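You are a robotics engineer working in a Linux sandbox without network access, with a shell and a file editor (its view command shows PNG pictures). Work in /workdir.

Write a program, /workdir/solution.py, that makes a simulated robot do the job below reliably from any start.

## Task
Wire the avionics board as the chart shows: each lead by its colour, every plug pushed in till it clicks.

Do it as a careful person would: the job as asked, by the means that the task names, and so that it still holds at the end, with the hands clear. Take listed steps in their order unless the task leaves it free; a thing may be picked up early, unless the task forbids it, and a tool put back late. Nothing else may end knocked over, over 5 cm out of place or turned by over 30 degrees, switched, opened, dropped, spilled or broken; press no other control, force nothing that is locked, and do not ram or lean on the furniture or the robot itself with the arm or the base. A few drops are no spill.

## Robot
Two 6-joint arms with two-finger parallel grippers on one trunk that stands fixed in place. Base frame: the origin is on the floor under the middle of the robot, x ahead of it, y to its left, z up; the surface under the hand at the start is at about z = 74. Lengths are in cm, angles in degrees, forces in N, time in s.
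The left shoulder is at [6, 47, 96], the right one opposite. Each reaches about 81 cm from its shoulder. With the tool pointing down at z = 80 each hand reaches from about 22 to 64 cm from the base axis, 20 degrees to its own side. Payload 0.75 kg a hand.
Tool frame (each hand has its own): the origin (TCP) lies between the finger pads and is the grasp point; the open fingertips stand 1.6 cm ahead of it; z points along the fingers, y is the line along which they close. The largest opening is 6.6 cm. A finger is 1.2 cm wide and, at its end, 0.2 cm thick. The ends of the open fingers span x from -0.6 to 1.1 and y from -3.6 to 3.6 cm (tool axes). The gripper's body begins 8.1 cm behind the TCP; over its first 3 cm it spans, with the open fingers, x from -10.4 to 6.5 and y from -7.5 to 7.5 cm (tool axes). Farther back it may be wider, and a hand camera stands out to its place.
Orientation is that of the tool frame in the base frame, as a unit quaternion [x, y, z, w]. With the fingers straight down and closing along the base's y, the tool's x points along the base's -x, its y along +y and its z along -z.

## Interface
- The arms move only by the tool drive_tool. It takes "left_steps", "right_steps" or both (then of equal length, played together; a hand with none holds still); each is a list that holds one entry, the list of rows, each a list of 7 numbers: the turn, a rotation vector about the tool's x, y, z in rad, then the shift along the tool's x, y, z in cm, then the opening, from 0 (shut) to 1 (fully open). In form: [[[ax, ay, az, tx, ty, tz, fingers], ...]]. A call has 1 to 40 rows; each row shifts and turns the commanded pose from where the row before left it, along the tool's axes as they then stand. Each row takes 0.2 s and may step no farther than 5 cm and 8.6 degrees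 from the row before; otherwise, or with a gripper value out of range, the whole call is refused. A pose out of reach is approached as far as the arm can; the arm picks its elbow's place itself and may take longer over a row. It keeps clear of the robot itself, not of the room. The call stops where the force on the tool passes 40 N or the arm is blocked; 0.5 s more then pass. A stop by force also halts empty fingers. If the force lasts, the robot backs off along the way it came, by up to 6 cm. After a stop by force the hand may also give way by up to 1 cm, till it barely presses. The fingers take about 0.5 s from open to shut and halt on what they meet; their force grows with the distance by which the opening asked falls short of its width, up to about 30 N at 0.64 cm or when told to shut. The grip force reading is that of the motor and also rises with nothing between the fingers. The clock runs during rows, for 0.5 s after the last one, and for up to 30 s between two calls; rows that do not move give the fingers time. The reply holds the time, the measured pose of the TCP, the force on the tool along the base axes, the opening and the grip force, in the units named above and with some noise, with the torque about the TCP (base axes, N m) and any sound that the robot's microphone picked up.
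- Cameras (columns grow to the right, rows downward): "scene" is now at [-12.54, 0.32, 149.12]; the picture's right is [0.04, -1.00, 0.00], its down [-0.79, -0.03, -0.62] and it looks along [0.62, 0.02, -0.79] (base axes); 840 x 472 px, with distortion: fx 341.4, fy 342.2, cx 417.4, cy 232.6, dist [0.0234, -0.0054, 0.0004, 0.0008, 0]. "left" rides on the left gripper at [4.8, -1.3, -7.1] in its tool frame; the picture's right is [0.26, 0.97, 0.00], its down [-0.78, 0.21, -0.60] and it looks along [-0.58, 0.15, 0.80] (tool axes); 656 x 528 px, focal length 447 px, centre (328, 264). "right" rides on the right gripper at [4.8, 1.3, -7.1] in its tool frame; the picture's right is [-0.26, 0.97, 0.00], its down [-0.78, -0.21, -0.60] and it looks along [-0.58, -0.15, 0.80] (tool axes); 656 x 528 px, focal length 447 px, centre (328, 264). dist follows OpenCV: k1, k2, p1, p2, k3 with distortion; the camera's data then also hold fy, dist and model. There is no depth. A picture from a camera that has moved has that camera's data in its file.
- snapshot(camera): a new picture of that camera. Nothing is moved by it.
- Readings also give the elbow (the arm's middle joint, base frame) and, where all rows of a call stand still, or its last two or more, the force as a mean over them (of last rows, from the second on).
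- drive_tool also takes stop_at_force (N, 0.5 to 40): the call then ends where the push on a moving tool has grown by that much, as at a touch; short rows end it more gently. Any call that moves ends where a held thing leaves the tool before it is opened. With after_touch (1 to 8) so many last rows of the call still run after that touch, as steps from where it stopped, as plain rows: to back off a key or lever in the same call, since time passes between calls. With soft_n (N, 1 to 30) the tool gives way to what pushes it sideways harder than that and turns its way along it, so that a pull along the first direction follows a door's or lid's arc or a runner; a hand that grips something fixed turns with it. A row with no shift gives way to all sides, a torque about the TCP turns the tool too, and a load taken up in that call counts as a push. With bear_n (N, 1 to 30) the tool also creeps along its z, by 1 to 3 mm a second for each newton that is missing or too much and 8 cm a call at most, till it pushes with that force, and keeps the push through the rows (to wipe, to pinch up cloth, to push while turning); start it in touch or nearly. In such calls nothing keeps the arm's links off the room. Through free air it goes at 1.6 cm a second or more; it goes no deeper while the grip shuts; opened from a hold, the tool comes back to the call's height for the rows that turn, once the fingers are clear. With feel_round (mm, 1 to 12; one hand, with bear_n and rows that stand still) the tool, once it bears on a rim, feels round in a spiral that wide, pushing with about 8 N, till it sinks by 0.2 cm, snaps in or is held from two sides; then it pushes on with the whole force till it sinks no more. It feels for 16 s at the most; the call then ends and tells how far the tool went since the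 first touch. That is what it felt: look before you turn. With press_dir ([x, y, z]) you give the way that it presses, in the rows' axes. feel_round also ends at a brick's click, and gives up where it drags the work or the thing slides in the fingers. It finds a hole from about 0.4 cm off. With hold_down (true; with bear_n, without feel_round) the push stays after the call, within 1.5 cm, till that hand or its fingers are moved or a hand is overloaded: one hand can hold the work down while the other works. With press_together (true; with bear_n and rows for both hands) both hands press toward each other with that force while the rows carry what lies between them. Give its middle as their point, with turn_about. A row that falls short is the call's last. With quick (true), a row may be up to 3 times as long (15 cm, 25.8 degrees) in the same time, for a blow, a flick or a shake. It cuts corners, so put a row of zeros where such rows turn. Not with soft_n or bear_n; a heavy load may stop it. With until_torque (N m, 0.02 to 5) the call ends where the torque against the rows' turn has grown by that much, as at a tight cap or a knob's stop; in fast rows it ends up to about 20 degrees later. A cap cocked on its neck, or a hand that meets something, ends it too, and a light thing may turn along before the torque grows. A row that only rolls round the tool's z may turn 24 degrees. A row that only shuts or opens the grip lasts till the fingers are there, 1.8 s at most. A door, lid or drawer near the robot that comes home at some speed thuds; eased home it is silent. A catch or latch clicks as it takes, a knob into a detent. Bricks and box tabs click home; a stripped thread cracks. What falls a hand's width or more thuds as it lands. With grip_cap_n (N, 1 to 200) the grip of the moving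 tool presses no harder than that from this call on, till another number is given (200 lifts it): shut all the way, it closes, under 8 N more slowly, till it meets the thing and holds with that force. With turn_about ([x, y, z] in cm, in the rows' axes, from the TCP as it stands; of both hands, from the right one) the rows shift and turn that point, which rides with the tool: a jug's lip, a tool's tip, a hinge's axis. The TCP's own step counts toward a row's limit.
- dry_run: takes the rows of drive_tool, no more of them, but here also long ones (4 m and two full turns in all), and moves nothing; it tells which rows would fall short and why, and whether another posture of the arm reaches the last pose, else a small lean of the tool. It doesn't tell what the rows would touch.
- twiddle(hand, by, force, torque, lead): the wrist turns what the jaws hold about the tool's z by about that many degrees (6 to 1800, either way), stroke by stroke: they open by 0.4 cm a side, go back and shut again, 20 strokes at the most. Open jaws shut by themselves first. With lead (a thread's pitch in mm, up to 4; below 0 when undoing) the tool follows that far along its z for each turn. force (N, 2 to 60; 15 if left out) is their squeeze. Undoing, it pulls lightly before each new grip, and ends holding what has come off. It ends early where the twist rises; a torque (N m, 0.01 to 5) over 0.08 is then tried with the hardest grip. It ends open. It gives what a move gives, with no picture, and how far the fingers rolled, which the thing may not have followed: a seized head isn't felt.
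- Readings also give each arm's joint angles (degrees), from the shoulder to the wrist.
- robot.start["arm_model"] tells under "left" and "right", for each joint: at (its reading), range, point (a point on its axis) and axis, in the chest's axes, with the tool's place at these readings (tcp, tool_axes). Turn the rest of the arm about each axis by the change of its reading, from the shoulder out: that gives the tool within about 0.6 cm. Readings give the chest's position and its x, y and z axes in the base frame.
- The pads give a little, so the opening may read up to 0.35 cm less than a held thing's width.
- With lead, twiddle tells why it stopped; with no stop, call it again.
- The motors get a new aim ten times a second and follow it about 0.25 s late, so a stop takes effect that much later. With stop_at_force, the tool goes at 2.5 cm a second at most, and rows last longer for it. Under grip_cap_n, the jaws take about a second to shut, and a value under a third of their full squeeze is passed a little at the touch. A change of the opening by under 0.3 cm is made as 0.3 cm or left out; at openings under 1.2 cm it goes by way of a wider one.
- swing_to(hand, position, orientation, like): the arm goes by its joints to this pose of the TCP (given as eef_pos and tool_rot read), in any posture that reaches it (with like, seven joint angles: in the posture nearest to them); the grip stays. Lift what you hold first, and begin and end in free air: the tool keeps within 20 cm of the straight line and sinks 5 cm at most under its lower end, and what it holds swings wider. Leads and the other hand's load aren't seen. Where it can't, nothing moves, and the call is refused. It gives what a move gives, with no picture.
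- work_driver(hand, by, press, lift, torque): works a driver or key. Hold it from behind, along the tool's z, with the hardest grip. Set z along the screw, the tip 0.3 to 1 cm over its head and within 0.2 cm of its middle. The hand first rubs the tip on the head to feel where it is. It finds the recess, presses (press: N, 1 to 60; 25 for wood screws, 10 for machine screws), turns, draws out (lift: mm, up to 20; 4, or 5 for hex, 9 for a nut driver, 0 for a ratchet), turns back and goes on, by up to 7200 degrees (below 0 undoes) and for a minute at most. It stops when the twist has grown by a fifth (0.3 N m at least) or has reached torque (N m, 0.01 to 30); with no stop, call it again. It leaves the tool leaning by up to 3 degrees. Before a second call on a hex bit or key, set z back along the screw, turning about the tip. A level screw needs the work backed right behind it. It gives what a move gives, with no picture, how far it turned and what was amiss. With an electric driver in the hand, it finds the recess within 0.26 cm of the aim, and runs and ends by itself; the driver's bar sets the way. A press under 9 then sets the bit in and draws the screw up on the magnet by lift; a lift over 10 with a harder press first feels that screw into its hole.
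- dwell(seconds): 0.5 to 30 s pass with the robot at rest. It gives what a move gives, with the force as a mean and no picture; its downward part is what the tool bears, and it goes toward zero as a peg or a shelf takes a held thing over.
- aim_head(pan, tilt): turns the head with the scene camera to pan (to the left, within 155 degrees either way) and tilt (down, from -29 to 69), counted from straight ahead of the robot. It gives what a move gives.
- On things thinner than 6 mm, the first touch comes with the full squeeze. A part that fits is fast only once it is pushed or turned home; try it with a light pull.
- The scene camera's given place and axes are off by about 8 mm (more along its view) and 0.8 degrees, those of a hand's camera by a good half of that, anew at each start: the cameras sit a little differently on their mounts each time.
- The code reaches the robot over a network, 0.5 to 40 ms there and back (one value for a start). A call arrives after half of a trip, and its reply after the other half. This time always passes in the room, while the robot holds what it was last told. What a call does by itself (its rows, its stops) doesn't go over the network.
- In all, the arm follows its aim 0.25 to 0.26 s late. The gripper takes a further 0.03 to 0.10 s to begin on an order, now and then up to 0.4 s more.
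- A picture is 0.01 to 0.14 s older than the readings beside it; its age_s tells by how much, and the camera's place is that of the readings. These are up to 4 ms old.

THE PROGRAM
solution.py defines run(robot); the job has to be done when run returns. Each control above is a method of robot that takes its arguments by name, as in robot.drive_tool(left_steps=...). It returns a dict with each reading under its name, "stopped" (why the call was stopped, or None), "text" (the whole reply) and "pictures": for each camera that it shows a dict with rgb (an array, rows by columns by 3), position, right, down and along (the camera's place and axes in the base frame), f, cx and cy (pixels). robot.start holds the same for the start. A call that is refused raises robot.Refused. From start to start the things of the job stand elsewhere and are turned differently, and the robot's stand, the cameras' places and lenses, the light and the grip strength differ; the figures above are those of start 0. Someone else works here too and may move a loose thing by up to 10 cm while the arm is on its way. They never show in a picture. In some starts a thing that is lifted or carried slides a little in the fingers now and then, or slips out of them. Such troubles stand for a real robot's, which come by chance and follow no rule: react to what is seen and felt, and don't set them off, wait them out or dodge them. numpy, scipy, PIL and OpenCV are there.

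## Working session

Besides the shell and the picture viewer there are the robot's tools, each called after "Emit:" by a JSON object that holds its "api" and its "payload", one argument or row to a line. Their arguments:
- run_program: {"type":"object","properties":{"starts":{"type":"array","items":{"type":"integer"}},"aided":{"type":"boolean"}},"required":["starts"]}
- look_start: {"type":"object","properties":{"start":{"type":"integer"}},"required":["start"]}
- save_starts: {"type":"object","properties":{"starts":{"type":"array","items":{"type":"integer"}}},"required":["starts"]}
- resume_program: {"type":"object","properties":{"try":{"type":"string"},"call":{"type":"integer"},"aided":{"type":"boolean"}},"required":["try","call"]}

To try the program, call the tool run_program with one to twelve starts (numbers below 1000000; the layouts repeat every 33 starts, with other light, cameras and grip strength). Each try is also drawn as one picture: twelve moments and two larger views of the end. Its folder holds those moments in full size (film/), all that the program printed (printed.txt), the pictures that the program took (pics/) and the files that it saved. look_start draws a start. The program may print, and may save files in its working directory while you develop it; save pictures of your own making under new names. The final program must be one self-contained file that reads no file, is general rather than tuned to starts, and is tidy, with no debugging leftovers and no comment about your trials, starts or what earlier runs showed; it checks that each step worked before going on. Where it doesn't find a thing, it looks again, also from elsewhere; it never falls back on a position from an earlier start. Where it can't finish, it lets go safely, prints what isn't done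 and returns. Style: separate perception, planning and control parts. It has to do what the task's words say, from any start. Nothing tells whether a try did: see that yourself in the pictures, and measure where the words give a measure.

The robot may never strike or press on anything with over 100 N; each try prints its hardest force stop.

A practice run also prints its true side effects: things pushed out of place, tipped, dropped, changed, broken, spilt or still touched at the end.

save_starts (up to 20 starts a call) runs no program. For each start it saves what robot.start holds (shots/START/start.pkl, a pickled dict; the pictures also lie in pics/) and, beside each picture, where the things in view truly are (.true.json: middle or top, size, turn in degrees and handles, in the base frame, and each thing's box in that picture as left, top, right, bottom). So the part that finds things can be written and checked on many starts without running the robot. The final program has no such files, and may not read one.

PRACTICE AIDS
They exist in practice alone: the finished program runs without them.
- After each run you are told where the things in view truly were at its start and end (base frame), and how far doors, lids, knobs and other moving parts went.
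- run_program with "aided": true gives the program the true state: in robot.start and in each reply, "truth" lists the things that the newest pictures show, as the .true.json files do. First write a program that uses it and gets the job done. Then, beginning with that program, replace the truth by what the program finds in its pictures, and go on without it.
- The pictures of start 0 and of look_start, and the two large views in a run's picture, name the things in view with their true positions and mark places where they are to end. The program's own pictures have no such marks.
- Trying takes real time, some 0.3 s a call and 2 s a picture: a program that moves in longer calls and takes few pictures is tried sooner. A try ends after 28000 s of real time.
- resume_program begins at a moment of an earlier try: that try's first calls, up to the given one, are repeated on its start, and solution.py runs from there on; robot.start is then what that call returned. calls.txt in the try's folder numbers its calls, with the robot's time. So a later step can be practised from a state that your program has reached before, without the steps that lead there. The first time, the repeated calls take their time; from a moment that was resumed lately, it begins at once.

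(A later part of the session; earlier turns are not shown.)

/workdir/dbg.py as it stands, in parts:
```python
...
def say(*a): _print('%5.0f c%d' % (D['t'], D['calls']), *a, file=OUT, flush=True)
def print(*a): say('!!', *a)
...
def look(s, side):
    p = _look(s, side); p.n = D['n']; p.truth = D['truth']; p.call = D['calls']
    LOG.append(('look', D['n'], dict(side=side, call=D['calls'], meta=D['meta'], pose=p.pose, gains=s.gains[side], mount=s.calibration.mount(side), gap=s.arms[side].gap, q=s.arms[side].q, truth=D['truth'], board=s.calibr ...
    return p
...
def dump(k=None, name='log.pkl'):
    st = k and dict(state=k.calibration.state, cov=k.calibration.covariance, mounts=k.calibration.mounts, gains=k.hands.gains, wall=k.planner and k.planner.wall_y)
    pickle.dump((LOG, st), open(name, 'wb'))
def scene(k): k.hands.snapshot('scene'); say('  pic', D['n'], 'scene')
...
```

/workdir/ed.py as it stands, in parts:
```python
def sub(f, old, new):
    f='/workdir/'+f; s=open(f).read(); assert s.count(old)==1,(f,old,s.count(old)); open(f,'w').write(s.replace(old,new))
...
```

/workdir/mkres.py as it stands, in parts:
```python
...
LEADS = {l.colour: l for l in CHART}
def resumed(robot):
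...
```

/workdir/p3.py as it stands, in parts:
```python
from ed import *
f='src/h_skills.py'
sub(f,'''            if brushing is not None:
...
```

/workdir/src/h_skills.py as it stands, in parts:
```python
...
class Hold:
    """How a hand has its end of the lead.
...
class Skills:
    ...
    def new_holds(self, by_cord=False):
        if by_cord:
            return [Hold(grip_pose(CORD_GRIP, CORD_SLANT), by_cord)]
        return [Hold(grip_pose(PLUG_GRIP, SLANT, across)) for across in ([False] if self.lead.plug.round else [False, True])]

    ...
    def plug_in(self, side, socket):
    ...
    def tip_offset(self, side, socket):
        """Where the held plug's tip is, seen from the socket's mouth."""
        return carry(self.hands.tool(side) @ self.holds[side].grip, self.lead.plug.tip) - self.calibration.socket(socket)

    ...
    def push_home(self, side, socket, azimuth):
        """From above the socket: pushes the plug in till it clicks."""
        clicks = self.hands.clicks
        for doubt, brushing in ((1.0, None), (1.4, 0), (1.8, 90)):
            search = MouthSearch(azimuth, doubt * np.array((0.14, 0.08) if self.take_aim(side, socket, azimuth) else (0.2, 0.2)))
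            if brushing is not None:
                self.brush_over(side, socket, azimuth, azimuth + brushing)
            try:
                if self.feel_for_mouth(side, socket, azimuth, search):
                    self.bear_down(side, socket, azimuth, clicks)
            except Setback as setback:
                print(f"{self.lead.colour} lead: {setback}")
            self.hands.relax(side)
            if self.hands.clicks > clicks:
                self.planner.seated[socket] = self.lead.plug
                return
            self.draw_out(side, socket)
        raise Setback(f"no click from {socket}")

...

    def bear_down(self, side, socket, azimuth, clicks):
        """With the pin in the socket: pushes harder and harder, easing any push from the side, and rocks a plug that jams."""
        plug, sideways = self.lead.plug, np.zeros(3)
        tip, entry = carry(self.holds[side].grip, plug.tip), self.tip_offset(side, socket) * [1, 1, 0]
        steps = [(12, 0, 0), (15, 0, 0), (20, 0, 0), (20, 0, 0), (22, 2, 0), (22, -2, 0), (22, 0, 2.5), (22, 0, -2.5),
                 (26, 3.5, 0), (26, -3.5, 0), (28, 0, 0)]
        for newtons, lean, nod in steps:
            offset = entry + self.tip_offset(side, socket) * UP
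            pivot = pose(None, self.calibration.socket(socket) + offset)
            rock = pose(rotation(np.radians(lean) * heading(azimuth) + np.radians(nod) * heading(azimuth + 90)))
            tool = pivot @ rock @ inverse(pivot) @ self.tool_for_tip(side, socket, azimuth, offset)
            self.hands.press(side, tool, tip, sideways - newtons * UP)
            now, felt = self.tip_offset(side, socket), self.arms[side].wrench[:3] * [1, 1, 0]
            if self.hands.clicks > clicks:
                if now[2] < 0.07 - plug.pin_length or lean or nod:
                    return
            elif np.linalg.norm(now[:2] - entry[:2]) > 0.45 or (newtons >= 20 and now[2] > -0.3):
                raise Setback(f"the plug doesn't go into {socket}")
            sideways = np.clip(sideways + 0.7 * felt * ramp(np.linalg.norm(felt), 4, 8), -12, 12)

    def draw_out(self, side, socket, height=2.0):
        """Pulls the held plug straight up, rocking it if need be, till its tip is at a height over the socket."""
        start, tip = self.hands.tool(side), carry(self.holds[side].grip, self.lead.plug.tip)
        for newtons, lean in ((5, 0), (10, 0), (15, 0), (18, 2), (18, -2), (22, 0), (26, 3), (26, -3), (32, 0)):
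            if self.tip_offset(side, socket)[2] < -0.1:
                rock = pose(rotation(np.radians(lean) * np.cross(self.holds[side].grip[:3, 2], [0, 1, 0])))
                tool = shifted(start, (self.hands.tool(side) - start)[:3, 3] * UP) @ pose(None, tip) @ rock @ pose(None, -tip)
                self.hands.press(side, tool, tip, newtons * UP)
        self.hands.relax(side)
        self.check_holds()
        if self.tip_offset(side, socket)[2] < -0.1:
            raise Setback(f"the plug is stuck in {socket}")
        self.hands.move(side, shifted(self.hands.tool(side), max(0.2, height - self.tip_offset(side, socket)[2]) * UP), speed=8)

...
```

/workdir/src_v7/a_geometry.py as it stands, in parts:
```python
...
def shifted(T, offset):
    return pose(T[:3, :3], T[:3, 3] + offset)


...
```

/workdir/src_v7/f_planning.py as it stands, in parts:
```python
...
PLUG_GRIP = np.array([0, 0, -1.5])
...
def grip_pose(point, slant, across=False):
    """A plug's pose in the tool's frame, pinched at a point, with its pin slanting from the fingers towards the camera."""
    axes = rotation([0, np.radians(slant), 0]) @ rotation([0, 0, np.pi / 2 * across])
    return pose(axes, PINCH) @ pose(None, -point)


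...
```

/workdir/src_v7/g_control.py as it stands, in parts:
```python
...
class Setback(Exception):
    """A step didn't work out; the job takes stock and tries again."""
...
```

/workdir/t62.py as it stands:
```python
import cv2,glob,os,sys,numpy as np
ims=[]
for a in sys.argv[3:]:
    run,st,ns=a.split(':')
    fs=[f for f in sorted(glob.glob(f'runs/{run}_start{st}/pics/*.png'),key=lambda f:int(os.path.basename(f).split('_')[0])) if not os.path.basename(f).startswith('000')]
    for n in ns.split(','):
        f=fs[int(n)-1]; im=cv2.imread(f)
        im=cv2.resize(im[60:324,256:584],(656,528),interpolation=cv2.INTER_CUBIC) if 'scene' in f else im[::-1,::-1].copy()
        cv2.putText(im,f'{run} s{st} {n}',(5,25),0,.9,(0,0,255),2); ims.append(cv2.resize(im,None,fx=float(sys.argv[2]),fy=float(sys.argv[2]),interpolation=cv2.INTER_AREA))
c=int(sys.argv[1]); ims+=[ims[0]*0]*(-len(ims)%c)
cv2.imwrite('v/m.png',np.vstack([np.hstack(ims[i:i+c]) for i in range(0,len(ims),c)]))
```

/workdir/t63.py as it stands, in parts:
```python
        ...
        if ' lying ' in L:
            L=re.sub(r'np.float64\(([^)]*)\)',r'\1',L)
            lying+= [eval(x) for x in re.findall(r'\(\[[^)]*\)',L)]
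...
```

View /workdir/v/m.png

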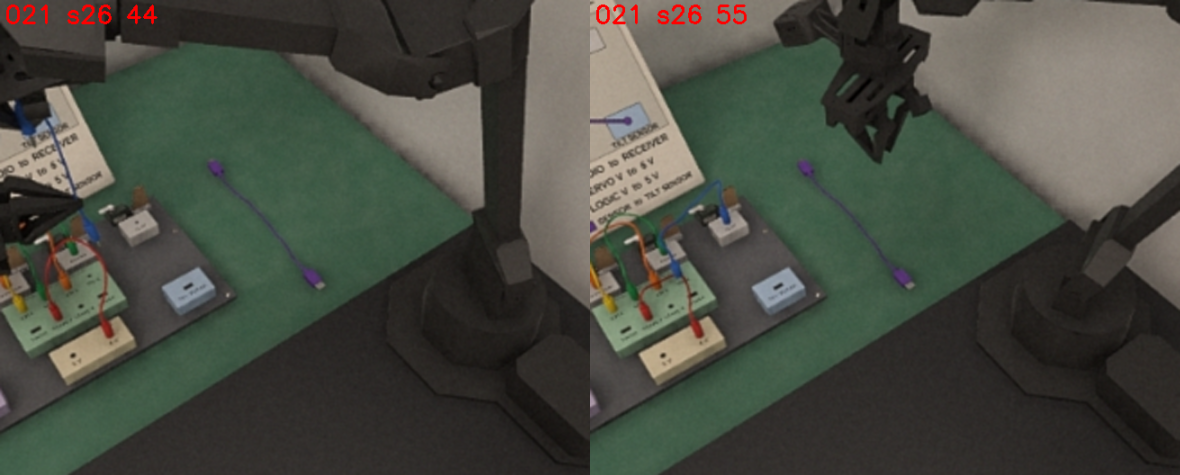

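```bash
cd /workdir && ls runs/021_start26/pics | grep png | head -3; python t62.py 3 0.7 021:26:45,47,52
```

```text
248_left.png
251_left.png
253_left.png
```

View /workdir/v/m.png

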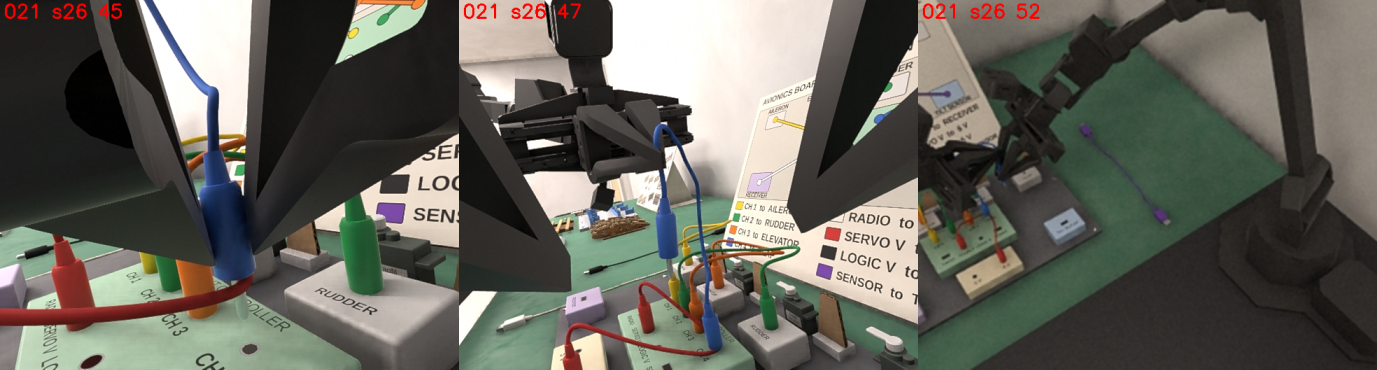

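```bash
cd /workdir && cat > t69.py <<'E'
import re,glob,sys
n=0
for run in sys.argv[1:]:
  for d in sorted(glob.glob(f'runs/{run}_start*')):
    cur=None; seqs=[]
    for l in open(d+'/dbg.txt'):
        if 'PLUG_IN' in l: cur=[l.split('PLUG_IN')[1].strip(),l.split()[0],[]]; seqs.append(cur)
        elif cur and 'snap' in l: cur[2].append('*')
        elif cur and ' press ' in l:
            v=[list(map(float,x.split())) for x in re.findall(r'\[([^\]]*)\]',l)]
            cur[2].append('%d:%.2f'%(-v[0][2],v[1][2]))
        elif 'UNPLUG' in l: cur=None
    for name,t,s in seqs:
        n+=1
        k=s.index('*') if '*' in s else len(s)
        if any(x.startswith('22') for x in s[:k+2]): print(d[5:],t,name,' '.join(x for x in s if not x.startswith(('6:','11:','-'))))
print(n)
E
python t69.py 018 019 021
```

```text
018_start0 113 orange left ELEVATOR 12:-0.87 15:-0.92 20:-0.97 20:-0.99 * 22:-1.38
018_start0 460 blue right CH4 12:-0.14 15:-0.75 20:-0.84 20:-0.89 22:-0.90 * 22:-1.50
018_start0 1113 red right SERVO V 12:-0.85 15:-0.86 20:-0.88 20:-0.88 * 22:-1.45
018_start11 191 orange left ELEVATOR 12:-1.06 15:-1.25 20:-1.26 20:-1.28 22:-1.46 22:-1.45 * 22:-1.50
018_start11 348 blue right CH4 12:-0.95 15:-1.00 20:-1.07 20:-1.29 * 22:-1.44
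018_start22 379 blue right FLAP 12:-0.99 15:-1.27 20:-1.30 20:-1.30 22:-1.32 22:-1.28 22:-1.31 22:-1.28 * 26:-1.35
018_start23 443 blue right CH4 12:-0.90 15:-0.94 20:-1.04 20:-1.05 22:-1.06 * 22:-1.62
018_start23 585 white right RADIO 12:-0.53 15:-0.54 20:-0.55 20:-0.55 22:-0.61 22:-0.57 22:-0.55 22:-0.56 26:-0.58 26:-0.57 28:-0.57 12:-0.13 15:-0.13 20:-0.14 20:-0.13 22:-0.15 22:-0.49 22:-0.59 22:-0.61 26:-0.62 26:-0.48 12:-0.06 15:-0.07 20:-0.07 20:-0.07 22:-0.10 22:-0.07 22:-0.06
018_start23 732 white right RADIO 12:-0.12 15:-0.13 20:-0.14 20:-0.14 22:-0.15 22:-0.14 22:-0.13
018_start24 369 blue right FLAP 12:-0.93 15:-0.98 20:-1.02 20:-1.03 * 22:-1.52
018_start26 445 blue right CH4 12:-0.97 15:-1.00 20:-1.01 20:-1.02 * 22:-1.64
018_start28 161 green left CH2 12:-0.98 15:-0.99 20:-1.02 20:-1.07 * 22:-1.76
018_start29 558 white right RADIO 12:-0.75 15:-0.76 20:-0.76 20:-0.76 * 22:-0.75
018_start29 1011 red right SERVO V 12:-0.61 15:-0.89 20:-0.90 20:-0.90 * 22:-0.97
018_start4 86 orange right CH3 12:-0.96 15:-1.02 20:-1.10 20:-1.13 * 22:-1.64
018_start4 267 black right LOGIC V 12:-0.20 15:-0.21 20:-0.22 20:-0.22 22:-0.89
018_start8 420 blue left CH4 12:-0.25 15:-0.30 20:-0.34 20:-0.35 22:-0.50 22:-0.57 22:-0.68 22:-0.76
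018_start8 508 blue left CH4 12:-0.75 15:-0.84 20:-0.89 20:-0.89 22:-1.03 22:-1.05 22:-1.13 22:-1.20 26:-1.46 26:-1.56 * 28:-1.75
019_start28 170 green left CH2 12:-1.04 15:-1.09 20:-1.11 20:-1.14 * 22:-1.63
019_start28 682 red left 6 V 12:-0.71 15:-0.73 20:-0.77 20:-0.81 22:-1.23 * 22:-1.51
019_start31 524 blue right FLAP 12:-0.91 15:-0.95 20:-1.05 20:-1.09 * 22:-1.55
021_start26 515 blue right CH4 12:-0.91 15:-1.21 20:-1.26 20:-1.25 22:-1.26 22:-1.52 22:-1.62 22:-1.64 26:-1.65 * 26:-1.78
373
```

```bash
cd /workdir && grep -n " 51[45]\.[0-9] s" runs/021_start26/calls.txt; cat > e3.py <<'E'
from ed import *
sub('src/h_skills.py','self.bear_down(side, socket, azimuth, clicks)','self.bear_down(side, socket, azimuth, clicks, brushing is None)')
sub('src/h_skills.py','''    def bear_down(self, side, socket, azimuth, clicks):
        """With the pin in the socket: pushes harder and harder, easing any push from the side, and rocks a plug that jams."""''','''    def bear_down(self, side, socket, azimuth, clicks, wary):
        """With the pin in the socket: pushes harder and harder, easing any push from the side, and rocks a plug that jams.

        If wary, it doesn't force a plug that stops a cord's thickness short of home.
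        """''')
sub('src/h_skills.py','''                raise Setback(f"the plug doesn't go into {socket}")
''','''                raise Setback(f"the plug doesn't go into {socket}")
            elif wary and newtons >= 20 and 0.05 < now[2] + plug.pin_length < 0.22 and abs(now[2] - offset[2]) < 0.06:
                raise Setback(f"something lies under the plug at {socket}")
''')
sub('src/h_skills.py','''        if self.tip_offset(side, socket)[2] < -0.1:
            raise Setback(f"the plug is stuck in {socket}")''','''        if self.tip_offset(side, socket)[2] < -0.25:
            raise Setback(f"the plug is stuck in {socket}")''')
E
python e3.py; python mkres.py 021_start26 122 orange,green,yellow,red; cat > r1.py <<'E'
def run(robot):
    k = resumed(robot); H = k.hands
    try:
        k.lead = LEADS['blue']; k.holds = {'right': Hold(shifted(grip_pose(PLUG_GRIP, 48), [-0.34, 0, 0.21])), 'left': k.new_holds(True)[0]}
        _settle = H.settle
        def settle(side, *a): _settle(side, *a); say('pic', H.look(side).n)
        H.settle = settle
        k.plug_in('right', 'CH4'); scene(k); say([t['centre'] for t in D['truth'] if t['name'] == 'blue plug'])
    except Exception: say(traceback.format_exc())
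    finally: dump(k)
E
./build.sh dbg.py res_head.py r1.py
```

```text
334:334 514.7 s drive_tool
335:335 514.7 s snapshot
```

Emit:
{"api": "resume_program", "payload": {
  "try": "021_start26",
  "call": 335,
  "aided": true
}}

```text
start 26: the program ran to its end; ended at 570 s after 55 calls; force stops 1, the hardest at 50 N; side effects: av blue lead b is still touched; av blue lead is still touched; picture: runs/024_start26/film.png
truly, at the start (base frame, cm): yellow lead middle [45.2, 23.1, 74.3]; yellow plug middle [31.3, 22.1, 74.6], turned -88.0 degrees; yellow plug middle [59.2, 23.0, 74.6], turned -88.0 degrees; green lead middle [50.1, -40.3, 74.3]; green plug middle [36.5, -37.2, 74.6], turned -100.0 degrees; green plug middle [63.9, -42.0, 74.6], turned -95.0 degrees; orange lead middle [52.7, 31.4, 74.3]; orange plug middle [38.8, 30.0, 74.6], turned -87.0 degrees; orange plug middle [66.7, 31.6, 74.6], turned -87.0 degrees; blue lead middle [37.7, -49.0, 74.3]; blue plug middle [24.1, -52.1, 74.6], turned -75.0 degrees; blue plug middle [51.0, -44.8, 74.6], turned -74.0 degrees; white lead middle [39.6, 14.5, 74.3]; white plug middle [25.9, 12.9, 74.5], turned -86.0 degrees; white plug middle [53.3, 15.0, 74.5], turned -86.0 degrees; red lead middle [52.7, -51.0, 74.3]
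truly, at the end (base frame, cm): yellow lead middle [51.1, -0.4, 82.9]; yellow plug middle [50.3, 6.0, 78.3], turned -100.0 degrees; yellow plug middle [45.3, -4.2, 78.3], turned 108.0 degrees; green lead middle [51.5, -10.1, 82.0]; green plug middle [50.3, -14.0, 78.3], turned -80.0 degrees; green plug middle [45.3, -7.4, 78.3], turned -45.0 degrees; orange lead middle [51.4, -8.9, 82.0]; orange plug middle [45.3, -10.6, 78.2], turned 103.0 degrees; blue lead middle [42.8, -9.1, 89.3]; blue plug middle [44.3, -13.4, 81.2], turned 157.0 degrees; white lead middle [39.6, 14.5, 74.3]; white plug middle [25.9, 12.9, 74.5], turned -86.0 degrees; white plug middle [53.3, 15.0, 74.5], turned -86.0 degrees; red lead middle [41.3, -12.1, 80.3]; red plug middle [34.9, -11.6, 78.5], turned -117.0 degrees; red plug middle [41.3, -7.4, 78.5], turned 12.0 degrees
```

```bash
cd /workdir; sed 's/  */ /g; s/np.float64//g' runs/024_start26/dbg.txt | cut -c1-130
```

```text
 0 c0 PLUG_IN blue right CH4
 524 c4 pic 1 mark 0.94 at [ 45.22 -12.87 80.56] moved [-0.01 -0. -0. ] tilt 1 err [ 0.02 0.93 -0.09] 2
 524 c4 hold right True [-0.13 0.01 1.11] slant 48 gap 1.06
 524 c4 pic 1 right sockets 1 shift [-0. -0.02 -0.03]
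 526 c6 settled 2 [ 0.06 0.04 -0.09] az 71 q [ 29. 32. 111. 94. 32. -130.]
 526 c7 pic 2
 527 c8 press [-0. -0. -6.] tip [-0. 0. -0.4] F [-1. 1. 6.] gap 1.06
 528 c9 press [ -0. -0. -11.] tip [-0.03 -0.02 -0.84] F [ 0. -0. 9.] gap 1.06
 530 c10 press [ 0. 0. -12.] tip [-0. 0.01 -1.01] F [-4. -3. 16.] gap 1.06
 531 c11 press [ -0. -0. -15.] tip [-0.02 0. -1.19] F [-2. -1. 16.] gap 1.06
 532 c12 press [ -0. -0. -20.] tip [ 0.01 0.03 -1.23] F [-5. -3. 24.] gap 1.06
 532 c12 !! blue lead: something lies under the plug at CH4
 534 c14 press [0. 0. 5.] tip [-0.02 0.03 -1.16] F [ 3. 2. -8.] gap 1.06
 536 c15 press [ 0. 0. 10.] tip [-0.03 0.03 -1.16] F [ 2. 0. -11.] gap 1.06
 537 c16 press [ 0. 0. 15.] tip [-0.02 0.03 -1.14] F [ -1. -1. -12.] gap 1.06
 538 c17 press [ 0. 0. 18.] tip [0.74 0.64 0.88] F [-2. -0. -2.] gap 1.06
 541 c21 pic 3 mark 0.86 at [ 45.48 -12.93 80.71] moved [-0.02 0.01 0.02] tilt 0 err [ 0.08 0.97 -0.14] 5
 541 c21 hold right True [-0.15 0.02 1.1 ] slant 49 gap 1.06
 541 c21 pic 3 right sockets 1 shift [0.01 0.01 0. ]
 542 c22 settled 1 [ 0.08 -0.01 0.12] az 71 q [ 28. 29. 114. 93. 32. -130.]
 542 c23 pic 4
 544 c25 settled 2 [-0.11 -0.05 -0.14] az 71 q [ 28. 31. 114. 97. 33. -134.]
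 544 c26 pic 5
 545 c28 settled 2 [-0.07 0.12 -0.07] az 71 q [ 31. 33. 109. 94. 31. -128.]
 545 c29 pic 6
 546 c30 settled 1 [-0.05 0. -0.11] az 71 q [ 30. 31. 110. 92. 32. -127.]
 546 c31 pic 7
 547 c32 settled 1 [-0.04 0.01 -0.06] az 71 q [ 29. 32. 111. 95. 32. -130.]
 547 c33 pic 8
 548 c34 press [-0. -0. -6.] tip [ 0.04 0.21 -0.21] F [0. 2. 6.] gap 1.06
 549 c35 press [ -0. -0. -11.] tip [ 0.05 0.2 -0.49] F [0. 0. 9.] gap 1.06
 550 c36 press [ 0. 0. -12.] tip [ 0.04 0.18 -0.74] F [-4. -3. 14.] gap 1.06
 552 c37 press [ -1. -1. -15.] tip [ 0.05 0.19 -0.74] F [-7. -7. 21.] gap 1.06
 553 c38 press [ -6. -6. -20.] tip [ 0.04 0.18 -0.75] F [ 0. -0. 24.] gap 1.06
 554 c39 press [ -6. -6. -20.] tip [ 0.03 0.18 -0.76] F [ 1. 1. 24.] gap 1.06
 555 c40 press [ -6. -6. -22.] tip [-0.11 -0.08 -1.31] F [-0. 1. 21.] gap 1.06
 556 c41 press [ -6. -6. -22.] tip [ 0.02 0.02 -1.57] F [-2. -2. 27.] gap 1.06
 557 c42 press [ -6. -6. -22.] tip [-0.06 -0.05 -1.72] F [-3. -3. 27.] gap 1.06
 558 c43 press [ -6. -6. -22.] tip [ 0.02 0.06 -1.76] F [-4. -3. 28.] gap 1.06
 560 c44 press [ -7. -7. -26.] tip [-0.07 0.03 -1.72] F [-6. -3. 33.] gap 1.03
 560 c45 >> stopped in row 2 (right hand): the force on the tool passed its limit at 50 N (the readings are from after the stop); 
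 560 c45 press [-10. -8. -26.] tip [-0.05 0.04 -1.68] F [ 1. 2. -2.] gap 1.06
 560 c45 !! blue lead: a push was stopped: stopped in row 2 (right hand): the force on the tool passed its limit at 50 N (the read
 562 c46 press [0. 0. 5.] tip [-0.07 0.03 -1.69] F [ 6. 5. -10.] gap 1.06
 563 c47 press [ 0. 0. 10.] tip [-0.07 0.04 -1.62] F [ 2. 0. -13.] gap 1.06
 564 c48 press [ 0. 0. 15.] tip [-0.08 0.04 -1.6 ] F [ 2. -1. -15.] gap 1.06
 565 c49 press [ 0. 0. 18.] tip [0.54 0.73 0.48] F [-1. 0. -3.] gap 1.03
 568 c53 pic 9 mark 0.95 at [ 45.37 -12.68 81.29] moved [-0.01 -0.02 0.53] tilt 2 err [ 0.06 1.02 -0.16] 2
 568 c53 hold right True [-0.53 0.01 0.74] slant 50 gap 1.03
 568 c53 pic 9 NO mouth
 570 c55 pic 10 right sockets 1 shift [-0. 0.01 0.01]
 570 c55 Traceback (most recent call last):
 File "solution.py", line 2421, in run
 k.plug_in('right', 'CH4'); scene(k); say([t['centre'] for t in D['truth'] if t['name'] == 'blue plug'])
 ~~~~~~~~~^^^^^^^^^^^^^^^^
 File "solution.py", line 2369, in g
 say(name.upper(), s.lead and s.lead.colour, *[x for x in a if isinstance(x, (str, int))], *['cord' if x.by_cord else 'across' if 
 ~^^^^^^^
 File "solution.py", line 1833, in plug_in
 self.push_home(side, socket, azimuth_of((working.tool @ self.holds[side].grip)[:3, 1]) - 90)
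 ~~~~~~~~~~~~~~^^^^^^^^^^^^^^^^^^^^^^^^^^^^^^^^^^^^^^^^^^^^^^^^^^^^^^^^^^^^^^^^^^^^^^^^^^^^^^
 File "solution.py", line 1873, in push_home
 search = MouthSearch(azimuth, doubt * np.array((0.14, 0.08) if self.take_aim(side, socket, azimuth) else (0.2, 0.2)))
 ~~~~~~~~~~~~~^^^^^^^^^^^^^^^^^^^^^^^
 File "solution.py", line 1864, in take_aim
 raise Setback("the plug has shifted in the fingers")
<run_path>.Setback: the plug has shifted in the fingers
```

```bash
cd /workdir && wc -l src/*.py && grep -n "wary\|brush" src/*.py && diff -r src src_v7 | wc -l
```

```text
    11 src/0_head.py
   166 src/a_geometry.py
   111 src/b_models.py
   151 src/c_picture.py
   263 src/d_plugs.py
   242 src/e_board.py
   209 src/f_planning.py
   177 src/g_control.py
   695 src/h_skills.py
   255 src/i_job.py
  2280 total
src/h_skills.py:542:        for doubt, brushing in ((1.0, None), (1.4, 0), (1.8, 90)):
src/h_skills.py:544:            if brushing is not None:
src/h_skills.py:545:                self.brush_over(side, socket, azimuth, azimuth + brushing)
src/h_skills.py:548:                    self.bear_down(side, socket, azimuth, clicks, brushing is None)
src/h_skills.py:558:    def brush_over(self, side, socket, azimuth, bearing):
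src/h_skills.py:584:    def bear_down(self, side, socket, azimuth, clicks, wary):
src/h_skills.py:587:        If wary, it doesn't force a plug that stops a cord's thickness short of home.
src/h_skills.py:605:            elif wary and newtons >= 20 and 0.05 < now[2] + plug.pin_length < 0.22 and abs(now[2] - offset[2]) < 0.06:
175
```

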